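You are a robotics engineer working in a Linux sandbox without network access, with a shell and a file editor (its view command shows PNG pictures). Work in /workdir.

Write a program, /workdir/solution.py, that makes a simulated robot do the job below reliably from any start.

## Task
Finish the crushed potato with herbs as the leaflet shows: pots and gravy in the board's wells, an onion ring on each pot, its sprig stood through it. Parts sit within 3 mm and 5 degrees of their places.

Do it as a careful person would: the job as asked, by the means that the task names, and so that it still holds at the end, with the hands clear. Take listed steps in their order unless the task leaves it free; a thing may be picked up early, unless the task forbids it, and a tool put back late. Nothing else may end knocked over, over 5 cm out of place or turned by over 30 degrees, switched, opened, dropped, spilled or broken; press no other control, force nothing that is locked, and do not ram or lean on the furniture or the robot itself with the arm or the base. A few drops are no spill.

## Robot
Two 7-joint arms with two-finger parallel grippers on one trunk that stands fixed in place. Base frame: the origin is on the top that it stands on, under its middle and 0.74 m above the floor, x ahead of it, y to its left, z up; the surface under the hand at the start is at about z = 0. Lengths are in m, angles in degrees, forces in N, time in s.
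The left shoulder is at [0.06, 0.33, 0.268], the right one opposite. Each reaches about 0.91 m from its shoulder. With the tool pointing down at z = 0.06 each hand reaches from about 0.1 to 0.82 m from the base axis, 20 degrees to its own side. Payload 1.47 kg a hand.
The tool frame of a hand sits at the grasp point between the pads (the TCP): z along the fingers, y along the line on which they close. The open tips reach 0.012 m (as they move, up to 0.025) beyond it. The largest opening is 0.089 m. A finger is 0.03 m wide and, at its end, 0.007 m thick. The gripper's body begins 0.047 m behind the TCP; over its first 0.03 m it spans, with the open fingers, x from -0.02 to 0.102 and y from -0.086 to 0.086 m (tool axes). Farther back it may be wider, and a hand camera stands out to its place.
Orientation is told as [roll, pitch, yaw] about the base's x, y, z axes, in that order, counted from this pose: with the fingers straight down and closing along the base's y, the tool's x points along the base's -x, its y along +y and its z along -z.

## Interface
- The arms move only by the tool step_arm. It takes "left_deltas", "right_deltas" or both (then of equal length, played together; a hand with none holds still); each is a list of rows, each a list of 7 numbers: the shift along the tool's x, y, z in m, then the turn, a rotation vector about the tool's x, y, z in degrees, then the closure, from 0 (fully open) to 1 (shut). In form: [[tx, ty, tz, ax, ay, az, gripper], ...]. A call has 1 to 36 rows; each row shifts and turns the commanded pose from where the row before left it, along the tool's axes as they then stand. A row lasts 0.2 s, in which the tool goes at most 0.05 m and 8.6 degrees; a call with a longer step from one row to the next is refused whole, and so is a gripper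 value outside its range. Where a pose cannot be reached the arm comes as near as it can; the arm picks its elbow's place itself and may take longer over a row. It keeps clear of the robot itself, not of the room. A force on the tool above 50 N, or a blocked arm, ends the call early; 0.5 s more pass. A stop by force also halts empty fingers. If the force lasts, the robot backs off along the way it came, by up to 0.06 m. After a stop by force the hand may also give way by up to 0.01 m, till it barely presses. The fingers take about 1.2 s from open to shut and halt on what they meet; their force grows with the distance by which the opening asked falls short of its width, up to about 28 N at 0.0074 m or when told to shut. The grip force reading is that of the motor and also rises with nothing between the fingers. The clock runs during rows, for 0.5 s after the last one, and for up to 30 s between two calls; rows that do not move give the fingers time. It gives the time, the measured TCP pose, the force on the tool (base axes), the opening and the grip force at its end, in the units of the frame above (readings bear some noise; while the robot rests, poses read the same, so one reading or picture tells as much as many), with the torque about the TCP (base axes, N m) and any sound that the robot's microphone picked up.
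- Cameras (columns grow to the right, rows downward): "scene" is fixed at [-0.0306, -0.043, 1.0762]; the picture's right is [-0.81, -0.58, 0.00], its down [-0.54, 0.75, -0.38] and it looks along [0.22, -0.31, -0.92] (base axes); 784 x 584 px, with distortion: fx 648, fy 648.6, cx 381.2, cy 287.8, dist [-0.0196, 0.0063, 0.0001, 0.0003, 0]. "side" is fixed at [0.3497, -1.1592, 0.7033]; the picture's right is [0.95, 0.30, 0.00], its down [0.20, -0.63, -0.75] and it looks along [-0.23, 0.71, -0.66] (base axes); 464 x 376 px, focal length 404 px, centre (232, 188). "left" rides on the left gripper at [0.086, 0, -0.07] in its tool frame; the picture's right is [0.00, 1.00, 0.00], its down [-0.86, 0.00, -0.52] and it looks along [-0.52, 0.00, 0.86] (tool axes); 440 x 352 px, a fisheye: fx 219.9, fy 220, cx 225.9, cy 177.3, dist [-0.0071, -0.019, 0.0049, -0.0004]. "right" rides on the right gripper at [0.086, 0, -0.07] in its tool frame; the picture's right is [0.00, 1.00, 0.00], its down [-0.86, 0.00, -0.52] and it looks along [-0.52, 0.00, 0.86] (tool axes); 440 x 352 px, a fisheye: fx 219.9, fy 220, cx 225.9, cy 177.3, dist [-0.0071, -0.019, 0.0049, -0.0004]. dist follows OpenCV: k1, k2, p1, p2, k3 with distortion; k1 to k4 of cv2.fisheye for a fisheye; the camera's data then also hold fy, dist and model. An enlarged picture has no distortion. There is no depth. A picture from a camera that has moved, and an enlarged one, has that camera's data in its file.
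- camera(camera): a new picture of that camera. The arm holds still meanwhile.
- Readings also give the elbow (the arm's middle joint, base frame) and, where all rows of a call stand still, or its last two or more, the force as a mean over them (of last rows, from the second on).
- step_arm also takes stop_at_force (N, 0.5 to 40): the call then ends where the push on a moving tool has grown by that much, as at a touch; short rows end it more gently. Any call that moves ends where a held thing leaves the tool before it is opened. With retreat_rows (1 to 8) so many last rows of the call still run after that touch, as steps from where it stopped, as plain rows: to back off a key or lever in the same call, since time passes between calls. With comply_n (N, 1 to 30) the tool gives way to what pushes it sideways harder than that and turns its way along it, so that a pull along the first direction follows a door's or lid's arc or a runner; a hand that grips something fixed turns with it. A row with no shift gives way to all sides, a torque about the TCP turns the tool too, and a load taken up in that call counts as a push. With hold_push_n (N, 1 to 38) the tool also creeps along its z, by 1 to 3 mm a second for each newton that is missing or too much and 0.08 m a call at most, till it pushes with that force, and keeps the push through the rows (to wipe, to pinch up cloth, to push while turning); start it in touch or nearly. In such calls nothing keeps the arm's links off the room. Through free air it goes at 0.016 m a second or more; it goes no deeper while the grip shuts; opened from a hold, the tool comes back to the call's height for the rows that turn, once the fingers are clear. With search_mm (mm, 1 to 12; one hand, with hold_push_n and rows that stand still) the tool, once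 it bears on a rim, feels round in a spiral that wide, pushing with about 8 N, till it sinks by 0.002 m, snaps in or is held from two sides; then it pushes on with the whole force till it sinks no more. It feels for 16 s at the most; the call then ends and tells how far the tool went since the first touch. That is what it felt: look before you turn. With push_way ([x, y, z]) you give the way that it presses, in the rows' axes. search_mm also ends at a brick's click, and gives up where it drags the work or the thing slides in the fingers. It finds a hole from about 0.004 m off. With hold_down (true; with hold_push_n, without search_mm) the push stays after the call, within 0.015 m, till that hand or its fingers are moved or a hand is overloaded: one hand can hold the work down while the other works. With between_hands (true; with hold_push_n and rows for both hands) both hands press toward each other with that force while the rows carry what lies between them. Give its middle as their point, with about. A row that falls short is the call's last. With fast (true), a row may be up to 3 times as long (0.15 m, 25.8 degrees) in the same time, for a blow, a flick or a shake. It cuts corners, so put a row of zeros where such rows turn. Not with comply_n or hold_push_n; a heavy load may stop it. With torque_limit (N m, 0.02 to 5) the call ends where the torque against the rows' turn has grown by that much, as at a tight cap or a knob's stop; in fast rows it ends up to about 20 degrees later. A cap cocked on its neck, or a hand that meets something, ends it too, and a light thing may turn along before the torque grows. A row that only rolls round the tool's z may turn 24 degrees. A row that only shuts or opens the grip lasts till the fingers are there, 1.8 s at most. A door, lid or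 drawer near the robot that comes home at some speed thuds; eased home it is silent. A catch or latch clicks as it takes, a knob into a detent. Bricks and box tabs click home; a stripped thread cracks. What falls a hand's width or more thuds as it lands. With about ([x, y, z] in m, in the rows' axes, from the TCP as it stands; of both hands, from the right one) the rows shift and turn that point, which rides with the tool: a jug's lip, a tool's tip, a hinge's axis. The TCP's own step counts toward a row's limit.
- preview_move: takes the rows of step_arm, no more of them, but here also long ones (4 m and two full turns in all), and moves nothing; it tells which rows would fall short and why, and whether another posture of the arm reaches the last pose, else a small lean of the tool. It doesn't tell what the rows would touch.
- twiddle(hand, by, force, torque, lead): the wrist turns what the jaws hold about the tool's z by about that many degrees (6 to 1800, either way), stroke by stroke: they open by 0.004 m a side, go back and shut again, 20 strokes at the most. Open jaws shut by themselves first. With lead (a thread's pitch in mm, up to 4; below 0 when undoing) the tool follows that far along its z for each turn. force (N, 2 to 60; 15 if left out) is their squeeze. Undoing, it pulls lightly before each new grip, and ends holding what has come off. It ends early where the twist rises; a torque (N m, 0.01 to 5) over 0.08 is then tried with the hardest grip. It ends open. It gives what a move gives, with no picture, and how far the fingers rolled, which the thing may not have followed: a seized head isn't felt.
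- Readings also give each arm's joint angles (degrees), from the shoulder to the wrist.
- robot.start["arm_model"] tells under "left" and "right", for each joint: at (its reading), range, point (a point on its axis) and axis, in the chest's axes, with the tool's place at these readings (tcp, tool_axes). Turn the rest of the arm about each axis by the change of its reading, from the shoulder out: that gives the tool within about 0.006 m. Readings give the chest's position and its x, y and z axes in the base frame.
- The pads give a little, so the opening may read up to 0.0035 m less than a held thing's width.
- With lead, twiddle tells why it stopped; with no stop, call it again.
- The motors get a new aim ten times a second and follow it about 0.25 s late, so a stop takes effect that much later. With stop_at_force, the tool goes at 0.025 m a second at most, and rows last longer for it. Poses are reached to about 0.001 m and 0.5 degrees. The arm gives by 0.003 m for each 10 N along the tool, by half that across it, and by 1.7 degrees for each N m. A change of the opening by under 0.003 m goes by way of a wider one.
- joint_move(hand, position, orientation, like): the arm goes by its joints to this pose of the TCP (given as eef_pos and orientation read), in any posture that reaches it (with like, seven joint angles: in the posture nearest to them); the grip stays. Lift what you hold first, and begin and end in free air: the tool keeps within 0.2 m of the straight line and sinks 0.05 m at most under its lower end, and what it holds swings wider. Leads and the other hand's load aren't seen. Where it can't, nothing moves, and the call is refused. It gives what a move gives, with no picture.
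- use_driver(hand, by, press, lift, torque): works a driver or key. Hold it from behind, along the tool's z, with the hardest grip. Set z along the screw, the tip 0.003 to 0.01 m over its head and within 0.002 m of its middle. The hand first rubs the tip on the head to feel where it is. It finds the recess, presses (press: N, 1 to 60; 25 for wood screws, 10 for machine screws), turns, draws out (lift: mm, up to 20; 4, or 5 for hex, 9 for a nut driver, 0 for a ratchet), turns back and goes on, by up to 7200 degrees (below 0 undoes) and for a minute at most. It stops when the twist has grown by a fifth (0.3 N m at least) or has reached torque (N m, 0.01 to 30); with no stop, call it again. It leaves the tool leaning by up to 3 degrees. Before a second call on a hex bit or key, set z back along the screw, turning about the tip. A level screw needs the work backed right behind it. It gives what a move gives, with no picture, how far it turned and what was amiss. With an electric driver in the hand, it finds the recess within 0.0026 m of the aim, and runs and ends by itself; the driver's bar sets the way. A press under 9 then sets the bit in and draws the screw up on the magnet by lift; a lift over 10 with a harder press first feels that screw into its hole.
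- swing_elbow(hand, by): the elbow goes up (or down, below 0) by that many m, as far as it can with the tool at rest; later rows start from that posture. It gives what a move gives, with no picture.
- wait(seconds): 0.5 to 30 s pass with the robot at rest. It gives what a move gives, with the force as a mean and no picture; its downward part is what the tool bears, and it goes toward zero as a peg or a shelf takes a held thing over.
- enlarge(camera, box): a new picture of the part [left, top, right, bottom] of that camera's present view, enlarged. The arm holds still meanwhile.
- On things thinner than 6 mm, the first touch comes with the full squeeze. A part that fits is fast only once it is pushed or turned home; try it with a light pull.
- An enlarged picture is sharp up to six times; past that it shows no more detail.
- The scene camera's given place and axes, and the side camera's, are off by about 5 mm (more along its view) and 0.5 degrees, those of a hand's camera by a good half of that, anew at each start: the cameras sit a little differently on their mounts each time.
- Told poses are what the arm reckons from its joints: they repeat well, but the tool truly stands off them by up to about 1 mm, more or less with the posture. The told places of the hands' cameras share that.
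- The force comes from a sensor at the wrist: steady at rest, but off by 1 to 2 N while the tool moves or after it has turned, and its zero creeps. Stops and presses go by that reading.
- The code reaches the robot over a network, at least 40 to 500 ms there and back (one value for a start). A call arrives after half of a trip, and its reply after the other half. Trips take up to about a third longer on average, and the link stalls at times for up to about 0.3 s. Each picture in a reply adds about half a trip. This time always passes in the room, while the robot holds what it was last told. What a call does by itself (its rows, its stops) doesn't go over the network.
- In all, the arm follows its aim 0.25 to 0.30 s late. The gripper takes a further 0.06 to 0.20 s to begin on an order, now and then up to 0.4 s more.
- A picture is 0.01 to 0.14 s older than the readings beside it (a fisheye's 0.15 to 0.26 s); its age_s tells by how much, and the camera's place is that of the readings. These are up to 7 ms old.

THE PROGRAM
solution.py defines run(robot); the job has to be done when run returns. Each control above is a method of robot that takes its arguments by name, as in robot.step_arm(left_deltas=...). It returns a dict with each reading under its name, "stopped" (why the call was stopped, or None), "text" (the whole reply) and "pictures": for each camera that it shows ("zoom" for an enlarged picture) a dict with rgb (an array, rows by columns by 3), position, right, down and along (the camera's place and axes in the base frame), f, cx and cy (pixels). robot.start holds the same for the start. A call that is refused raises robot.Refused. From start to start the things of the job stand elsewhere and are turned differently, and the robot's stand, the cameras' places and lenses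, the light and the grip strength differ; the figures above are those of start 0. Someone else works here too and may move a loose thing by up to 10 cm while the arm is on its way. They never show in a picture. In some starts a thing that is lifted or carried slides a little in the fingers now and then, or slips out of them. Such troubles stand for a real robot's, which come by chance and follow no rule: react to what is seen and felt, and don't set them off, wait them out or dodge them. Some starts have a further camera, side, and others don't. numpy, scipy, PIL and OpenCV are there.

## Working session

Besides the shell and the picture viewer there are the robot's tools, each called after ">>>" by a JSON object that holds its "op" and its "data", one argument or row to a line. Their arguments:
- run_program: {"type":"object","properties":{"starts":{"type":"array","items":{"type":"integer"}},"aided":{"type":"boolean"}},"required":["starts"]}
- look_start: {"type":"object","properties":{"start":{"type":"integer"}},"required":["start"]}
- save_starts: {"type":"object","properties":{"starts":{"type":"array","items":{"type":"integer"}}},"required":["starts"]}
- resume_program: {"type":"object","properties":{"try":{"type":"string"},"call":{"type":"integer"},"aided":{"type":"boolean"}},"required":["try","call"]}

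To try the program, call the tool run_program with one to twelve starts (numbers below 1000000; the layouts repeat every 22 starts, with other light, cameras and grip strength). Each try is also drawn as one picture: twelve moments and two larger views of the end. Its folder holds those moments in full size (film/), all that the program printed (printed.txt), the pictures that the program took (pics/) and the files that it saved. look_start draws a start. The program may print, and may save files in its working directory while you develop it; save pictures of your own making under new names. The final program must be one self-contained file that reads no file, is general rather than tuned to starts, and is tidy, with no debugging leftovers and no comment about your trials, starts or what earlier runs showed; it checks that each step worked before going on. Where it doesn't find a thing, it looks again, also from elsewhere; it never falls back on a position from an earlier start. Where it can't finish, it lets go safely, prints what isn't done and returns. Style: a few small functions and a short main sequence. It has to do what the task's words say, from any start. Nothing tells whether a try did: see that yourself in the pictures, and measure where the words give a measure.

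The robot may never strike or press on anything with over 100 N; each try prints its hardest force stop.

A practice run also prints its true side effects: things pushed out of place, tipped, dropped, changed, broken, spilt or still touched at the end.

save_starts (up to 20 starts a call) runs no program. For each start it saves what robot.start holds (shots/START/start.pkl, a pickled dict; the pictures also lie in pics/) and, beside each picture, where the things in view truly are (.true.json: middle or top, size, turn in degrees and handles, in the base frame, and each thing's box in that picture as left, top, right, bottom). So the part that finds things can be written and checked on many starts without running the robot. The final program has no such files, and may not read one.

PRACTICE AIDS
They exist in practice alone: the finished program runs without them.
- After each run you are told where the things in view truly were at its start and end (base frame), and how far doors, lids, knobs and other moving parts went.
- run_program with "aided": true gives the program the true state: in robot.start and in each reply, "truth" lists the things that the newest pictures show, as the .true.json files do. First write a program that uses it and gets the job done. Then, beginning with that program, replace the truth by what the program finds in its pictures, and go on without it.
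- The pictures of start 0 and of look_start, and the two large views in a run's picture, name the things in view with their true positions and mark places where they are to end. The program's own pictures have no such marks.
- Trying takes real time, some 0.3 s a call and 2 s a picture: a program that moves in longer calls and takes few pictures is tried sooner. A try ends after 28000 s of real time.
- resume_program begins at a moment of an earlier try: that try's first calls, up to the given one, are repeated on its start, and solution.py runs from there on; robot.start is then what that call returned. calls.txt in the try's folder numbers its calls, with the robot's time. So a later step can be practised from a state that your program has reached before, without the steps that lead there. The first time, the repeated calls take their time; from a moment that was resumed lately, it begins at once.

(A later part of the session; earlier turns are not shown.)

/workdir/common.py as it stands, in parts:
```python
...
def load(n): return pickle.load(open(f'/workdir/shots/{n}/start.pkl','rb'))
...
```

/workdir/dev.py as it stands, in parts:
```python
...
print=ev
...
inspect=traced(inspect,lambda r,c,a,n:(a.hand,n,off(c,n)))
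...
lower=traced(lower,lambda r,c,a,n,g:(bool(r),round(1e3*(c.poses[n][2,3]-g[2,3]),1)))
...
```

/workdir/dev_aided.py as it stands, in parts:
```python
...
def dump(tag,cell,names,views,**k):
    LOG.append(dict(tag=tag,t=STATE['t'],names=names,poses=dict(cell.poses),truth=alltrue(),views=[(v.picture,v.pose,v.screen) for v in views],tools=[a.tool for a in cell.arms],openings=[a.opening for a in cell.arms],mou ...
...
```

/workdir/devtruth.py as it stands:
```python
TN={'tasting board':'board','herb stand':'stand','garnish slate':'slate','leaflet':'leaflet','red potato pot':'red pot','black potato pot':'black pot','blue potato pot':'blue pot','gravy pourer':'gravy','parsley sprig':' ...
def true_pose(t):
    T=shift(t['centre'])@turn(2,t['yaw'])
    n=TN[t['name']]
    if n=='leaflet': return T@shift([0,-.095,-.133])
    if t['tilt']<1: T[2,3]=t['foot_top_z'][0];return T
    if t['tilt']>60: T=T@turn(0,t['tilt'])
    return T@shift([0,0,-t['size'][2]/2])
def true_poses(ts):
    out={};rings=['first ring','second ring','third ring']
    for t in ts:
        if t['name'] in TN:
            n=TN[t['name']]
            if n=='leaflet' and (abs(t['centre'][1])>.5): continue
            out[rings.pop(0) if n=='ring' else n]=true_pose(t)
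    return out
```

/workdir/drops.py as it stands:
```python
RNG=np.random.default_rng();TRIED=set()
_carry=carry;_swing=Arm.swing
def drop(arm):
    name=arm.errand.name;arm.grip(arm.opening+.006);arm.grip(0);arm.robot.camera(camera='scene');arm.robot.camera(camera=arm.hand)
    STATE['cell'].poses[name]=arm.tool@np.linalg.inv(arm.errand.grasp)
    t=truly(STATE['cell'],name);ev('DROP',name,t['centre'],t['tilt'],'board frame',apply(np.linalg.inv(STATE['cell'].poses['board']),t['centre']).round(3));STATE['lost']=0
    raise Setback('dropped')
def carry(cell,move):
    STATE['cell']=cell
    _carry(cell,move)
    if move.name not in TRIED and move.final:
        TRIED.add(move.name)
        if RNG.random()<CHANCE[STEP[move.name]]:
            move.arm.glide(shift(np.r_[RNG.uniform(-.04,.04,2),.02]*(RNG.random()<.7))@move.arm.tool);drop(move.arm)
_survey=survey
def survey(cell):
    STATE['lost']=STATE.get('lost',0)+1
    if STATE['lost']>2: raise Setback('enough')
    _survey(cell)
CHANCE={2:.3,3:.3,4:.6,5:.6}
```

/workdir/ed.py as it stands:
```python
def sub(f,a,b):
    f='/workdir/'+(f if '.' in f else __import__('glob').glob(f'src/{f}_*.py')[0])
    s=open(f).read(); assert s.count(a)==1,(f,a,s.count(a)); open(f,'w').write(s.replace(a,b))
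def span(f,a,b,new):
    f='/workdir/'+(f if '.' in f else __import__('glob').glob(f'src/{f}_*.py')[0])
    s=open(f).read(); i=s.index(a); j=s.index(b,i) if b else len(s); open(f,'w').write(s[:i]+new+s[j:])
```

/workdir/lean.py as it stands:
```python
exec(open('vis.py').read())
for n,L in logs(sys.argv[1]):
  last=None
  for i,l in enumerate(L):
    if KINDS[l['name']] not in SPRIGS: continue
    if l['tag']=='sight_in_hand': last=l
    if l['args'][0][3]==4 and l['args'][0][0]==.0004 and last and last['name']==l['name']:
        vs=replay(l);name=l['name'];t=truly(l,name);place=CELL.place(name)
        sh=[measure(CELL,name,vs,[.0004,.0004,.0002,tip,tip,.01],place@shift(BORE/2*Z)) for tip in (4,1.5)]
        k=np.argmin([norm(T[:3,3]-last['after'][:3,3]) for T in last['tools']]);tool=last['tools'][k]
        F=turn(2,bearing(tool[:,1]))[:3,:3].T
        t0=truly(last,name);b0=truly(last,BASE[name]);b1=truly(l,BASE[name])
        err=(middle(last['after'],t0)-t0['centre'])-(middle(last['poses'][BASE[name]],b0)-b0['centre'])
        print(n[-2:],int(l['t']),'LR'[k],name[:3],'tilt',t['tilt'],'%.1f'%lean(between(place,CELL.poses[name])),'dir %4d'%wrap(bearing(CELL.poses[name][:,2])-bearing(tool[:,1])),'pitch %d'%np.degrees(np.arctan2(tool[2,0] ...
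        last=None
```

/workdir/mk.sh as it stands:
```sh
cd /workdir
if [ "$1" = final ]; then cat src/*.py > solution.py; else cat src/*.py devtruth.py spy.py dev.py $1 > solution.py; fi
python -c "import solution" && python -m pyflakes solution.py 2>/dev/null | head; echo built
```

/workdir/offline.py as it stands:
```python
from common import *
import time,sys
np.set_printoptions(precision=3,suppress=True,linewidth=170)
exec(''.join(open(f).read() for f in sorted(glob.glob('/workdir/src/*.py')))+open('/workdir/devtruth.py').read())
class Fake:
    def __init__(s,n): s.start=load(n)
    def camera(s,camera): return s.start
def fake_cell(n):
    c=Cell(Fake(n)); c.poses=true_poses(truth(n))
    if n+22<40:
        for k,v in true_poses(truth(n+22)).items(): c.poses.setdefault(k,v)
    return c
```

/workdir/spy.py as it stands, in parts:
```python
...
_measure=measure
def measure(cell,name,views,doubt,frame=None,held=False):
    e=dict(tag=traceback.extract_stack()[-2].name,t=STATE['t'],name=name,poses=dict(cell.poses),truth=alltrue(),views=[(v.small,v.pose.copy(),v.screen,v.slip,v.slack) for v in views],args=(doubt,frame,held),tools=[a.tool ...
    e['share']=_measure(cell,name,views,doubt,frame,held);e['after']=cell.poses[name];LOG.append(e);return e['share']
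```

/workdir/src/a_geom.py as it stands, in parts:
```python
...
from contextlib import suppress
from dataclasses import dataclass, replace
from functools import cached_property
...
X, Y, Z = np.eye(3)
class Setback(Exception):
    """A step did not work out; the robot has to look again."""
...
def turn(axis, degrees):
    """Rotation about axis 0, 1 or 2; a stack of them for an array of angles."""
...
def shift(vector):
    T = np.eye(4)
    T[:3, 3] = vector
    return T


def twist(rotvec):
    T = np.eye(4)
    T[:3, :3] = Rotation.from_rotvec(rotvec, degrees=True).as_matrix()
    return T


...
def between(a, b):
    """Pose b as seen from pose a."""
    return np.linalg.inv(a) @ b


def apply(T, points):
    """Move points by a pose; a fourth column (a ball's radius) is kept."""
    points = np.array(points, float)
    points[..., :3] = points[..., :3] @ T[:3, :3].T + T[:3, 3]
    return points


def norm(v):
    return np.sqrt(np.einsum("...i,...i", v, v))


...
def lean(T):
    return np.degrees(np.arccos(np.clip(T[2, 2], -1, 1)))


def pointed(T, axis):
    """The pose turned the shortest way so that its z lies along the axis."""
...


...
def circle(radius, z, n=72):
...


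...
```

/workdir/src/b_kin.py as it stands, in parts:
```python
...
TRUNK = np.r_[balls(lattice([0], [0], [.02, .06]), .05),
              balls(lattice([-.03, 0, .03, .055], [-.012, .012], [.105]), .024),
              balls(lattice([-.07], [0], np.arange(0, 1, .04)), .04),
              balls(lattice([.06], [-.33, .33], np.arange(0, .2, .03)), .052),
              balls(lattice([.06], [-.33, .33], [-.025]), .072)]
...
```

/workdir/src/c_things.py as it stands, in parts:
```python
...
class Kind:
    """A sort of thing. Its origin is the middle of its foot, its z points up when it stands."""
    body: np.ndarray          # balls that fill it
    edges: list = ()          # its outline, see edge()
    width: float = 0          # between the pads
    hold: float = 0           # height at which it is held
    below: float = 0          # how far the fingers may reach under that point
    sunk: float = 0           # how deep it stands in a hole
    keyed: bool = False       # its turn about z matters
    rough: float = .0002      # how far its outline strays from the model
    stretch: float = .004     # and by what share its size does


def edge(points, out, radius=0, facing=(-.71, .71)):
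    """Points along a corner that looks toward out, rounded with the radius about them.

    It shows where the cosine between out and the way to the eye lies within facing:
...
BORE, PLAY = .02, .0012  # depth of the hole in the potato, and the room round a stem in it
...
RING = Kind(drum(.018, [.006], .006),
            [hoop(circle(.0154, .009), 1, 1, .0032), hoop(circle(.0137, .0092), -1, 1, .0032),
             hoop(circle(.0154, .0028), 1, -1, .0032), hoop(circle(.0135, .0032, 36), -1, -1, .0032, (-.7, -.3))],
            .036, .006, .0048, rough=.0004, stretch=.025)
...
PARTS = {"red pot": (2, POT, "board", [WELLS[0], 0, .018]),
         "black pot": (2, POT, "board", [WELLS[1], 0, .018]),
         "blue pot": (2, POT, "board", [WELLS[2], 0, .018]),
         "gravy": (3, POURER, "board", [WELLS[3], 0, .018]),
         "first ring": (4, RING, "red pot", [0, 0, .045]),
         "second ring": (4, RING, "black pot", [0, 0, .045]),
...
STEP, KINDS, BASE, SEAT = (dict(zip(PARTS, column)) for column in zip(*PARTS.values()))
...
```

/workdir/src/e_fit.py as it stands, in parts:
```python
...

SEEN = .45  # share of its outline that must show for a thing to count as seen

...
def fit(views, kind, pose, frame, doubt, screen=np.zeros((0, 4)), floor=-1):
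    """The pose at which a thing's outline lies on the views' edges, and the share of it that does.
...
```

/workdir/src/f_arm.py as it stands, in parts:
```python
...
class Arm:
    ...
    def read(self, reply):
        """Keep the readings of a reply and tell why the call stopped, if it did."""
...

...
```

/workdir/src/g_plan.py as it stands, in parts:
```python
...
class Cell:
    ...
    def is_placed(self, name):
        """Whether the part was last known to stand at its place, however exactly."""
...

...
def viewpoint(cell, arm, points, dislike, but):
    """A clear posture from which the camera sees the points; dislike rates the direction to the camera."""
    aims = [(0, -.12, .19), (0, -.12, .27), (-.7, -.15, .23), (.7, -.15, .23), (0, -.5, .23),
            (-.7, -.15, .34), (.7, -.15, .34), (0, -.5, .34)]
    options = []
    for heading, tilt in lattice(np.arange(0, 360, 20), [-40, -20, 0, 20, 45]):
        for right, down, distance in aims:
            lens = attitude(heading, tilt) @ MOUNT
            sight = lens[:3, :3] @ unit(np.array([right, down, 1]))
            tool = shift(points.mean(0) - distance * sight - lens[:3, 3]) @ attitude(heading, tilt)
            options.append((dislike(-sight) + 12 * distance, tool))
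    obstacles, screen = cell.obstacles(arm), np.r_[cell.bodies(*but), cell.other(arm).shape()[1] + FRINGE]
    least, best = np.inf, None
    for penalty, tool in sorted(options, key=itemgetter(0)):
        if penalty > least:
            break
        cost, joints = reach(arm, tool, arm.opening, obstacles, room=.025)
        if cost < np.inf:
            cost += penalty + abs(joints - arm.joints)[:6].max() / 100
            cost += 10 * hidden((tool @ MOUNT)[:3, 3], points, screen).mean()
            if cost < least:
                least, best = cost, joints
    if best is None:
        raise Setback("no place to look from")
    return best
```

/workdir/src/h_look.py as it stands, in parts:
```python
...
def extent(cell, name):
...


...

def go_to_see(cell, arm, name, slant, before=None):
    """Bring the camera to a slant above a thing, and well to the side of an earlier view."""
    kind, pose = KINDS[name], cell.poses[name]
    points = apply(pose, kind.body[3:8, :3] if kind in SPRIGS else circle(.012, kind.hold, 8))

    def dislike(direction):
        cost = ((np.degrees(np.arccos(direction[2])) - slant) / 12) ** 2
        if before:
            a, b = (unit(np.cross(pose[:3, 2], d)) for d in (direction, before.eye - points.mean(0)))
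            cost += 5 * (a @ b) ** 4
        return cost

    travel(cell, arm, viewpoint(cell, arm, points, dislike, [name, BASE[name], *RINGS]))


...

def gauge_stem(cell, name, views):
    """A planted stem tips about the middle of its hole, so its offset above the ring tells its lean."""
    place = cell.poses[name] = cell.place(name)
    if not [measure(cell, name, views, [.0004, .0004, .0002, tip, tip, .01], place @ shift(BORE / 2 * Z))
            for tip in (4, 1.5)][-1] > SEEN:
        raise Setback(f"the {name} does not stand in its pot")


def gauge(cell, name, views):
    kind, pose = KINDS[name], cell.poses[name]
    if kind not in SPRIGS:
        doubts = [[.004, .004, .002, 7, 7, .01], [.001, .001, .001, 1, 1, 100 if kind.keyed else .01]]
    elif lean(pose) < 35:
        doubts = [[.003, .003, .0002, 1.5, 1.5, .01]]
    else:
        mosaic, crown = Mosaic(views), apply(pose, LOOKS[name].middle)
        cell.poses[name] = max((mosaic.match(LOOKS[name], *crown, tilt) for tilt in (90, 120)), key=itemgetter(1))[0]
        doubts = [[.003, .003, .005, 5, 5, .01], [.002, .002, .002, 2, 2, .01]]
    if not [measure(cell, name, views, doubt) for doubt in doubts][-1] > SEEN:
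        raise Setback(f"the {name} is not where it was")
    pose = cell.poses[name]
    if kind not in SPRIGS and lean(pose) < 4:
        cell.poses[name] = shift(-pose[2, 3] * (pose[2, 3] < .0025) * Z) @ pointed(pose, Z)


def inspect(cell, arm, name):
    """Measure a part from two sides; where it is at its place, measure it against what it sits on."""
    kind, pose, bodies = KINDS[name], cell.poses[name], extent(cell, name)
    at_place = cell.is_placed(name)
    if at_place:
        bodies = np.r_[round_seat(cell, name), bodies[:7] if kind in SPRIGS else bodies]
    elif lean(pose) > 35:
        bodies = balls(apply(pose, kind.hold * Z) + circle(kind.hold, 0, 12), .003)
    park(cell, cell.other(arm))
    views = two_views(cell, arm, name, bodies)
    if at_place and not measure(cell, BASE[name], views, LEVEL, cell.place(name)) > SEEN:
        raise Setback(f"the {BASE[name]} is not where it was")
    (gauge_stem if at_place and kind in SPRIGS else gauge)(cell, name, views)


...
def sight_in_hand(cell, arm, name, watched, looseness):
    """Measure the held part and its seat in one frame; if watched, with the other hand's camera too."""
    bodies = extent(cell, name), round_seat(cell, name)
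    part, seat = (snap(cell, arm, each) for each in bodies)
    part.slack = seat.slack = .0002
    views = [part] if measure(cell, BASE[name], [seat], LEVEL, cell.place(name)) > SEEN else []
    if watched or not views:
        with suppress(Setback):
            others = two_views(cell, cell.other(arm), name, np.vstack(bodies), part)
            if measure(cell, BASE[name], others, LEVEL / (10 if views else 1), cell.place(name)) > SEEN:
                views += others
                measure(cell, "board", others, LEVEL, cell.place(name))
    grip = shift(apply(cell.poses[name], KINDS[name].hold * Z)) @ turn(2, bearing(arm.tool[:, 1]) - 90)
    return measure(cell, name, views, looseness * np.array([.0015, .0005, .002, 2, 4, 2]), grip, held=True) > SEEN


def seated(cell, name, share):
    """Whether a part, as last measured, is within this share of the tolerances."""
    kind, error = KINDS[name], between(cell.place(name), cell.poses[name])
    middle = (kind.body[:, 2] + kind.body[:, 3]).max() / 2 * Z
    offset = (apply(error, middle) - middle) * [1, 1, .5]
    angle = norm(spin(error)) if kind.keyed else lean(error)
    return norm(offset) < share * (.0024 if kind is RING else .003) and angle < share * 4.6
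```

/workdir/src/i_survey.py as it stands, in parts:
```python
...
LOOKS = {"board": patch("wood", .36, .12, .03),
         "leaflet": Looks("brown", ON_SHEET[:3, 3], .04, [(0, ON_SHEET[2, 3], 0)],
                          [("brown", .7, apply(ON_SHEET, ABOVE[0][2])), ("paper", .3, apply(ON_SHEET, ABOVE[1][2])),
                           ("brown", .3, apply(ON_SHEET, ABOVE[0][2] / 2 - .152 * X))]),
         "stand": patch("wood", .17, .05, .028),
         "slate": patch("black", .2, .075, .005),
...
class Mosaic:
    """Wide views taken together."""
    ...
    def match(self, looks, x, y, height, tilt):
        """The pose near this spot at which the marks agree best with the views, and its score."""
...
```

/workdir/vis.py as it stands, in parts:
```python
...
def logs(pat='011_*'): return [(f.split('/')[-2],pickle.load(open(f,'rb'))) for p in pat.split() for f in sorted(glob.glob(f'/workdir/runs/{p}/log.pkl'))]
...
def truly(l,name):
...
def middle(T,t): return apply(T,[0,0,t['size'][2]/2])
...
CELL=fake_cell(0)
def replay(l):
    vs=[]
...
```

```bash
cd /workdir && cat > t.py <<'E'
exec(open('vis.py').read())
rng=np.random.default_rng(int(sys.argv[1]));R={}
SCH={'now':[[.004,.004,.002,7,7,.01]],'wide':[[.005,.005,.005,14,14,.01]],'wide2':[[.005,.005,.005,14,14,.01],[.002,.002,.002,4,4,.01]],'twice':[[.004,.004,.004,9,9,.01]]*2}
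E=[l for n,L in logs('028_*') for l in L if l['tag']=='gauge' and l['args'][0][3]==7]
for l in E[int(sys.argv[1])::8]:
    name=l['name'];kind=KINDS[name];t=truly(l,name);c=shift(t['size'][2]*Z)
    for mode in('none','tilt17','tilt30','z12'):
        a=rng.uniform(0,360);d={'none':np.eye(4),'z12':shift(.012*Z),'tilt17':turn(2,a)@turn(0,17)@turn(2,-a),'tilt30':turn(2,a)@turn(0,30)@turn(2,-a)}[mode]
        for s,D in SCH.items():
            vs=replay(l);CELL.poses[name]=CELL.poses[name]@c@d@np.linalg.inv(c)
            sh=[measure(CELL,name,vs,d_) for d_ in D+[[.001,.001,.001,1,1,100 if kind.keyed else .01]]][-1]
            e=norm(middle(CELL.poses[name],t)-middle(l['after'],t));ang=lean(between(CELL.poses[name],l['after']))
            R.setdefault((name.split()[-1],mode,s),[]).append('n' if not sh>SEEN else '.' if e<.0008 and ang<2 else 'o' if e<.003 and ang<6 else 'X')
pickle.dump(R,open(f'r{sys.argv[1]}.pkl','wb'))
E
export OMP_NUM_THREADS=1; time (python t.py 0 & python t.py 3; wait); python -c "
import pickle
A,B=(pickle.load(open(f'r{i}.pkl','rb')) for i in(0,3))
K=sorted({k[:2] for k in {**A,**B}})
for k in K: print(k,' | '.join(s+' '+''.join(A.get(k+(s,),[])+B.get(k+(s,),[])) for s in('now','wide','wide2','twice')))"
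```

```text
('gravy', 'none') now ......... | wide ......... | wide2 ......... | twice .........
('gravy', 'tilt17') now nnXnXn.nX | wide nnXnXn.nX | wide2 nn.n.n.n. | twice .n.nonnnn
('gravy', 'tilt30') now nnnnnnnnn | wide nnnnnnnnX | wide2 nnnnnnnnX | twice nnnnnnnnn
('gravy', 'z12') now nnnnnnnnn | wide .o.n.n.n. | wide2 .o.n.n.n. | twice .....n...
('pot', 'none') now .................. | wide ..........o....... | wide2 ..........o....... | twice ..........o.......
('pot', 'tilt17') now oXXnXXXXXooo.onoX. | wide o.ooX.oXX...Xoo.X. | wide2 o.oo..o.X....oo.o. | twice .oXn.XooX.o..oooo.
('pot', 'tilt30') now nXXn.nnnnnnnnXnnnn | wide XooXXXXnnnXXnXnnnn | wide2 Xo.o.XXnnnXXnonnnn | twice ...o.nnnn.nnnnnnXn
('pot', 'z12') now XnnnnnnnnnnXnnnnnn | wide ...o..o...oo..X.oo | wide2 ...o..o...oo..X.o. | twice ...o..o...oo.oo.oo
('ring', 'none') now ................. | wide ..o............o. | wide2 ..o............o. | twice ..o..............
('ring', 'tilt17') now ...o.X.o..ooX.o.X | wide ..o.oX..........X | wide2 ..o..X.........oX | twice ..o..X..........X
('ring', 'tilt30') now .X.XXXXXXXXXX.o.X | wide ..oo.X....XXo.o.X | wide2 ..oo.X....XX....X | twice ...o.X..X.XXX.o.o
('ring', 'z12') now XnXXXXnXXXXXXXXXX | wide nnXXoXXXonXXXooXX | wide2 XnXX.o.o.oooXo.XX | twice nnXo.Xno..o.Xo.XX
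real	6m20.524s
user	12m18.997s
sys	0m2.063s
```

```bash
cd /workdir && cat > t2.py <<'E'
from ed import *
span('h','def gauge(cell','def inspect(','''def gauge_round(cell, name, views):
    """Fit a round part as last known; if little of its outline shows so, also tipped, higher and lower."""
    kind, pose, fits = KINDS[name], cell.poses[name], []
    tipped = [twist(tilt * way) for tilt in (16, 32) for way in circle(1, 0, tilt // 3)]
    for guess in [np.eye(4), shift(.012 * Z), shift(-.012 * Z), *tipped]:
        cell.poses[name] = pose @ shift(kind.height * Z) @ guess @ shift(-kind.height * Z)
        doubts = [.004, .004, .002, 7, 7, .01], [.001, .001, .001, 1, 1, 100 if kind.keyed else .01]
        fits.append((measure(cell, name, [copy(view) for view in views], *doubts), cell.poses[name]))
        if fits[-1][0] > SURE:
            break
    share, pose = max(fits, key=itemgetter(0))
    cell.poses[name] = shift(-pose[2, 3] * (pose[2, 3] < .0025) * Z) @ pointed(pose, Z) if lean(pose) < 4 else pose
    return share


def gauge_sprig(cell, name, views):
    pose = cell.poses[name]
    if cell.is_placed(name):  # it tips about the middle of its hole, so the stem's offset above the ring tells its lean
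        place = cell.poses[name] = cell.place(name)
        doubts = ([.0004, .0004, .0002, tip, tip, .01] for tip in (4, 1.5))
        return measure(cell, name, views, *doubts, frame=place @ shift(BORE / 2 * Z))
    if lean(pose) < 35:
        return measure(cell, name, views, [.003, .003, .0002, 1.5, 1.5, .01])
    mosaic, crown = Mosaic(views), apply(pose, LOOKS[name].middle)
    cell.poses[name] = max((mosaic.match(LOOKS[name], *crown, tilt) for tilt in (90, 120)), key=itemgetter(1))[0]
    return measure(cell, name, views, [.003, .003, .005, 5, 5, .01], [.002, .002, .002, 2, 2, .01])


''')
E
cat > t.py <<'E'
exec(open('vis.py').read())
R={}
for n,L in logs('028_* 027_* 029_*'):
  for l in L:
    CELL.poses=l['poses']
    R.setdefault((l['tag'],l['name'].split()[-1],l['name'] in PARTS and bool(CELL.is_placed(l['name'])),float(l['args'][0][3])),[]).append(l['share'])
for k in sorted(R): print(k,len(R[k]),np.nanpercentile(R[k],[0,5,25,50,95]).round(2),np.isnan(R[k]).sum())
E
python t.py
```

```text
('gauge', 'basil', False, 2.0) 20 [0.72 0.9  0.99 0.99 1.  ] 0
('gauge', 'basil', False, 5.0) 20 [0.72 0.9  0.98 0.99 1.  ] 0
('gauge', 'gravy', False, 1.0) 25 [0.   0.1  0.72 0.84 0.96] 0
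('gauge', 'gravy', False, 7.0) 25 [0.   0.11 0.7  0.72 0.77] 0
('gauge', 'gravy', True, 1.0) 42 [0.84 0.93 0.96 0.97 0.98] 0
('gauge', 'gravy', True, 7.0) 42 [0.66 0.71 0.93 0.96 0.98] 0
('gauge', 'parsley', False, 2.0) 23 [0.34 0.99 1.   1.   1.  ] 0
('gauge', 'parsley', False, 5.0) 23 [0.43 1.   1.   1.   1.  ] 0
('gauge', 'pot', False, 1.0) 70 [0.78 0.81 0.84 0.86 0.9 ] 0
('gauge', 'pot', False, 7.0) 70 [0.78 0.81 0.84 0.86 0.89] 0
('gauge', 'pot', True, 1.0) 94 [0.67 0.72 0.79 0.83 0.87] 0
('gauge', 'pot', True, 7.0) 94 [0.66 0.7  0.79 0.83 0.87] 0
('gauge', 'ring', False, 1.0) 55 [0.93 0.96 0.97 0.98 1.  ] 0
('gauge', 'ring', False, 7.0) 55 [0.92 0.95 0.97 0.98 1.  ] 0
('gauge', 'ring', True, 1.0) 87 [0.79 0.84 0.87 0.91 0.96] 0
('gauge', 'ring', True, 7.0) 87 [0.79 0.84 0.87 0.9  0.96] 0
('gauge', 'rosemary', False, 1.5) 17 [0.87 0.9  0.94 0.99 1.  ] 0
('gauge_stem', 'basil', True, 1.5) 30 [0.52 0.56 0.7  0.77 0.96] 0
('gauge_stem', 'basil', True, 4.0) 30 [0.5  0.56 0.7  0.77 0.95] 0
('gauge_stem', 'parsley', True, 1.5) 39 [0.33 0.44 0.59 0.71 0.91] 0
('gauge_stem', 'parsley', True, 4.0) 39 [0.41 0.48 0.57 0.7  0.91] 0
('gauge_stem', 'rosemary', True, 1.5) 50 [0.33 0.37 0.56 0.72 0.93] 0
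('gauge_stem', 'rosemary', True, 4.0) 50 [0.33 0.35 0.56 0.72 0.93] 0
('inspect', 'board', False, 0.1) 136 [0.81 0.88 0.94 0.96 1.  ] 0
('inspect', 'pot', True, 0.1) 206 [0.58 0.64 0.72 0.76 0.89] 0
('recheck', 'basil', False, 0.3) 20 [0.95 0.96 0.99 0.99 1.  ] 0
('recheck', 'basil', True, 0.3) 3 [nan nan nan nan nan] 3
('recheck', 'gravy', False, 0.3) 22 [0.63 0.67 0.72 0.82 0.92] 0
('recheck', 'gravy', True, 0.3) 6 [0.76 0.77 0.8  0.9  0.98] 0
('recheck', 'parsley', False, 0.3) 22 [0.88 0.88 0.94 1.   1.  ] 0
('recheck', 'parsley', True, 0.3) 10 [0.45 0.45 0.45 0.45 0.45] 9
('recheck', 'pot', False, 0.3) 70 [0.   0.76 0.8  0.83 0.89] 0
('recheck', 'ring', False, 0.3) 55 [0.9  0.94 0.96 0.97 1.  ] 0
('recheck', 'ring', True, 0.3) 4 [0.91 0.91 0.91 0.93 0.97] 0
('recheck', 'rosemary', False, 0.3) 17 [0.38 0.43 0.53 0.61 0.76] 0
('recheck', 'rosemary', True, 0.3) 15 [0.3  0.31 0.5  0.56 0.81] 1
('sight_in_hand', 'basil', False, 2.0) 17 [0.5  0.54 0.65 0.69 0.96] 0
('sight_in_hand', 'board', False, 0.01) 6 [0.79 0.79 0.79 0.79 0.85] 0
('sight_in_hand', 'board', False, 0.1) 155 [0.43 0.62 0.74 0.85 0.99] 0
('sight_in_hand', 'gravy', False, 2.0) 27 [0.32 0.47 0.72 0.83 0.94] 0
('sight_in_hand', 'gravy', False, 3.0) 5 [0.48 0.51 0.63 0.66 0.83] 0
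('sight_in_hand', 'parsley', False, 2.0) 24 [0.15 0.53 0.74 0.89 1.  ] 0
('sight_in_hand', 'parsley', False, 3.0) 3 [0.11 0.17 0.44 0.77 0.93] 0
('sight_in_hand', 'parsley', False, 6.0) 1 [0.19 0.19 0.19 0.19 0.19] 0
('sight_in_hand', 'pot', False, 2.0) 53 [0.54 0.58 0.63 0.69 0.77] 0
('sight_in_hand', 'pot', False, 3.0) 1 [0.59 0.59 0.59 0.59 0.59] 0
('sight_in_hand', 'pot', True, 0.01) 68 [0.34 0.41 0.52 0.57 0.8 ] 0
('sight_in_hand', 'pot', True, 0.1) 121 [0.53 0.61 0.76 0.83 0.94] 3
('sight_in_hand', 'ring', False, 2.0) 46 [0.82 0.85 0.9  0.93 0.97] 0
('sight_in_hand', 'rosemary', False, 2.0) 27 [0.63 0.73 0.83 0.91 0.99] 0
numpy/lib/_nanfunctions_impl.py:1406: RuntimeWarning: All-NaN slice encountered
  return _nanquantile_unchecked(
```

```bash
cd /workdir && cat >> t2.py <<'E'
span('h','def measure(','def go_to_see','''def measure(cell, name, views, *doubts, frame=None, held=False):
    """Correct a thing's pose by one fit for each doubt, if it is seen; tell what share of its outline is."""
    kind, others = KINDS[name], [extent(cell, other) for other in cell.poses if other not in (name, "leaflet")]
    for doubt in doubts:
        pose = cell.poses[name]
        screen = np.vstack([*others, apply(pose, kind.body[-2:]) if kind in SPRIGS else TRUNK])
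        in_hole = not held and lean(pose) < 35 and pose[2, 3] > .003
        pose, share = fit(views, kind, pose, pose @ shift(kind.hold / 2 * Z) if frame is None else frame,
                          np.array(doubt), screen, pose[2, 3] + kind.sunk if in_hole else -1)
        if share > SEEN:
            cell.poses[name] = pose
    return share


''')
span('h','def gauge_stem','def gauge_round','')
sub('h','''    (gauge_stem if at_place and kind in SPRIGS else gauge)(cell, name, views)
''','''    if not (gauge_sprig if kind in SPRIGS else gauge_round)(cell, name, views) > SEEN:
        raise Setback(f"the {name} is not where it was")
''')
s=open('src/h_look.py').read().replace('LEVEL, cell.place(name))','LEVEL, frame=cell.place(name))').replace('else 1), cell.place(name))','else 1), frame=cell.place(name))').replace('grip, held=True','frame=grip, held=True').replace('middle = (kind.body[:, 2] + kind.body[:, 3]).max() / 2 * Z','middle = kind.height / 2 * Z');open('src/h_look.py','w').write(s)
sub('c','''    stretch: float = .004     # and by what share its size does
''','''    stretch: float = .004     # and by what share its size does

    @property
    def height(self):
        return self.body[:, 2:].sum(1).max()
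''')
sub('a','from dataclasses','from copy import copy\nfrom dataclasses')
sub('spy.py','def measure(cell,name,views,doubt,frame=None,held=False):','def measure(cell,name,views,*doubts,frame=None,held=False):')
sub('spy.py','args=(doubt,frame,held)','args=(doubts[0],frame,held)')
sub('spy.py','_measure(cell,name,views,doubt,frame,held)','_measure(cell,name,views,*doubts,frame=frame,held=held)')
sub('e','SEEN = .45  # share of its outline that must show for a thing to count as seen','SEEN, SURE = .45, .7  # shares of its outline that must show for a thing to count as seen, and as seen beyond doubt')
sub('lean.py','place@shift(BORE','frame=place@shift(BORE')
E
python t2.py; cat > t.py <<'E'
exec(open('vis.py').read())
rng=np.random.default_rng(int(sys.argv[1]));R={}
E=[l for n,L in logs('028_*') for l in L if l['tag']=='gauge' and l['args'][0][3]==7]
for l in E[int(sys.argv[1])::8]:
    name=l['name'];kind=KINDS[name];t=truly(l,name);c=shift(t['size'][2]*Z)
    for mode in('none','tilt17','tilt30','z12'):
        a=rng.uniform(0,360);d={'none':np.eye(4),'z12':shift(.012*Z),'tilt17':turn(2,a)@turn(0,17)@turn(2,-a),'tilt30':turn(2,a)@turn(0,30)@turn(2,-a)}[mode]
        vs=replay(l);CELL.poses[name]=CELL.poses[name]@c@d@np.linalg.inv(c)
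        sh=measure(CELL,name,vs,[.004,.004,.002,7,7,.01],[.001,.001,.001,1,1,100 if kind.keyed else .01])
        e=norm(middle(CELL.poses[name],t)-middle(l['after'],t));ang=lean(between(CELL.poses[name],l['after']))
        R.setdefault((name.split()[-1],'n' if not sh>SEEN else '.' if e<.0008 and ang<2 else 'o' if e<.003 and ang<6 else 'X'),[]).append(int(100*sh))
for k in sorted(R):
    if k[1]!='n': print(*k,*sorted(R[k]))
E
export OMP_NUM_THREADS=1; time (python t.py 0 >s0.txt & python t.py 3 >s1.txt; wait); sort s0.txt s1.txt; cat > t2.py <<'E'
exec(open('vis.py').read())
for n,L in logs('027_* 028_*'):
    o=[]
    for l in L:
        if l['tag']=='gauge_stem' and l['args'][0][3]==4:
            vs=replay(l);o.append('%s%d'%(l['name'][0],100*gauge_sprig(CELL,l['name'],vs)))
    print(n,*o)
E
python t2.py
```

```text
gravy . 71 91 96 96 98
gravy . 73 92 94 95 95
gravy X 51 53
gravy X 63
pot . 71 72 75 77 79 79 82 82 82 83 85
pot . 80 81 81 84 85 85 85 86 88 94
pot X 45 45 51 53 60 63 65 69 69 82
pot X 50 73 74
pot o 52 65 68 70 73
pot o 85
ring . 86 86 87 93 93 94 94 97 98 98 99 99 99 99 99
ring . 86 87 88 88 91 92 92 92 94 98 98 98 99 99 99
ring X 51 62 62 63 63 64 65 68 69 70 72 76 77 79 82 98 99
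ring X 57 59 64 65 71 73 73 74 81 82 86 86 99
ring o 76 86 88 90
ring o 81 88
027_start66 b86 b78 b84 p87 p87 r70 r70 p87 p76 b92 p79 r79
027_start67 p63 p70 p89 r91 b92 b93 p74 r95
027_start68 b93 p69 r89 r89 b92 p93
027_start69 p77 p83 p81 r68 r67 b87 r62 r46 r49 r65 r52 r65 r67 r70 r56 b90 p85
027_start70 r98 b96 p66 b98 p80 r91
027_start71 b86
028_start72 b93 p86 p90 p75 r53 r89 b79 p86 r63
028_start73 b83 p78 p84 r84 r72 r95 r72 r66 r68 r95 r74 r88 b77 p84 r97
028_start74 p72 p77 r90 r89 b81 b72 b88 p73 r85
028_start75 r91 b72 p89 p84 b96 p80 r84
028_start76 b93 p91 r83 r56 r83 p91 b56 r90
028_start77 p66 p74 r89 b69 b90 p73 r83
028_start78 b83 r57 r76 p65 b77 r71 p80
028_start83 b87 p68 r67 r48 r82 b89 p92
real	1m24.836s
user	2m42.391s
sys	0m1.484s
```

```bash
cd /workdir && cat > t2.py <<'E'
from ed import *
sub('e','SEEN, SURE = .45, .7 ','SEEN, SURE = .45, .8 ')
span('h','def gauge_round','def gauge_sprig','''def gauge_round(cell, name, views):
    """Fit a round part as last known; if that leaves doubt, also higher, lower and tipped."""
    kind, most, best = KINDS[name], 0, cell.poses[name]
    top = best @ shift(kind.height * Z)
    doubts = [.004, .004, .002, 7, 7, .01], [.001, .001, .001, 1, 1, 100 if kind.keyed else .01]
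    tipped = [twist(tilt * way) for tilt in (16, 32) for way in circle(1, 0, tilt // 3)]
    for guess in [np.eye(4), shift(.012 * Z), shift(-.012 * Z), *tipped]:
        if most < SURE:
            cell.poses[name] = top @ guess @ shift(-kind.height * Z)
            share = measure(cell, name, [copy(view) for view in views], *doubts)
            if share > most + .04:
                most, best = share, cell.poses[name]
    cell.poses[name] = shift(-best[2, 3] * (best[2, 3] < .0025) * Z) @ pointed(best, Z) if lean(best) < 4 else best
    return most


''')
sub('g','options.append((dislike(-sight) + 12 * distance, tool))','options.append((dislike(-sight) + 12 * distance + .5 * cell.random.random(), tool))')
E
python t2.py; cat > t.py <<'E'
exec(open('vis.py').read())
rng=np.random.default_rng(int(sys.argv[1]));R={}
E=[l for n,L in logs('028_*') for l in L if l['tag']=='gauge' and l['args'][0][3]==7]
for l in E[int(sys.argv[1])::10]:
    name=l['name'];kind=KINDS[name];t=truly(l,name);c=shift(t['size'][2]*Z)
    vs=replay(l);[v.slopes for v in vs]
    for mode in('none','tilt17','tilt30','z12'):
        a=rng.uniform(0,360);d={'none':np.eye(4),'z12':shift(.012*Z),'tilt17':turn(2,a)@turn(0,17)@turn(2,-a),'tilt30':turn(2,a)@turn(0,30)@turn(2,-a)}[mode]
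        CELL.poses[name]=l['poses'][name]@c@d@np.linalg.inv(c);t0=time.time()
        sh=gauge_round(CELL,name,vs)
        e=norm(middle(CELL.poses[name],t)-middle(l['after'],t));ang=lean(CELL.poses[name])
        R.setdefault((name.split()[-1],mode),[]).append(('n' if not sh>SEEN else '.' if e<.0015 and ang<2 else 'o' if e<.003 and ang<6 else 'X(%d,%d,%d)'%(1e3*e,ang,100*sh))+'*'*(time.time()-t0>5))
for k in sorted(R): print(*k,''.join(R[k]))
E
export OMP_NUM_THREADS=1; time (python t.py 0 >s0.txt & python t.py 3 >s1.txt; wait); sort s0.txt s1.txt
```

```text
gravy none ..
gravy none ....
gravy tilt17 .*...*
gravy tilt17 ..*
gravy tilt30 .*.*o*.
gravy tilt30 ..*
gravy z12 ..
gravy z12 ....
pot none .*...*..*..
pot none .......*
pot tilt17 .*..o*...*o*
pot tilt17 o...X(3,0,88)..*
pot tilt30 .*.*.*o*.o*o*.*
pot tilt30 .*..*..*.o*
pot z12 .*...*..*..
pot z12 ....o..*
ring none .......
ring none .....X(0,17,92)..
ring tilt17 .*.X(0,11,81)..X(0,17,96)..
ring tilt17 ...X(1,6,80).X(0,6,85)X(0,6,85)
ring tilt30 .oX(0,7,91)X(1,25,82)oX(0,7,83).
ring tilt30 X(2,33,83)*.*X(0,7,83).*.X(0,18,93)X(0,8,80).
ring z12 .....X(4,17,93)..
ring z12 ..X(4,0,98)....
real	5m29.683s
user	9m1.149s
sys	0m1.614s
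```

```bash
cd /workdir && cat > t.py <<'E'
exec(open('vis.py').read())
for n,L in logs('028_* 027_*'):
  for l in L:
    if l['tag']=='gauge' and l['args'][0][3]==1 and (lean(l['after'])>3 or truly(l,l['name'])['tilt']>2): print(n,l['t'],l['name'],lean(l['after']).round(1),truly(l,l['name'])['tilt'],l['share'],l['after'][:3,3])
E
python t.py; bash mk.sh drops.py
```

```text
028_start73 613.8 third ring 16.8 17 0.9636363636363636 [ 0.136 -0.239  0.007]
028_start75 483.1 third ring 3.4 0 0.8991935483870968 [0.306 0.052 0.063]
028_start78 385.4 third ring 17.5 18 0.9282511210762332 [ 0.168 -0.475  0.005]
027_start66 363.8 first ring 4.4 0 0.8987854251012146 [ 0.232 -0.155  0.064]
027_start69 580.8 third ring 16.3 17 0.9606986899563319 [ 0.168 -0.311  0.005]
027_start70 940.5 third ring 3.2 0 0.8349056603773585 [0.34  0.099 0.062]
built
```

```bash
cd /workdir && cat > t2.py <<'E'
from ed import *
sub('h','''    return norm(offset) < share * (.0024 if kind is RING else .003) and angle < share * 4.6
''','''    limits = (.0024, 6) if kind is RING else (.003, 4.6)  # a ring's lumps blur both its middle and its lean
    return norm(offset) < share * limits[0] and angle < share * limits[1]
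''')
E
python t2.py; bash mk.sh drops.py
```

```text
built
```

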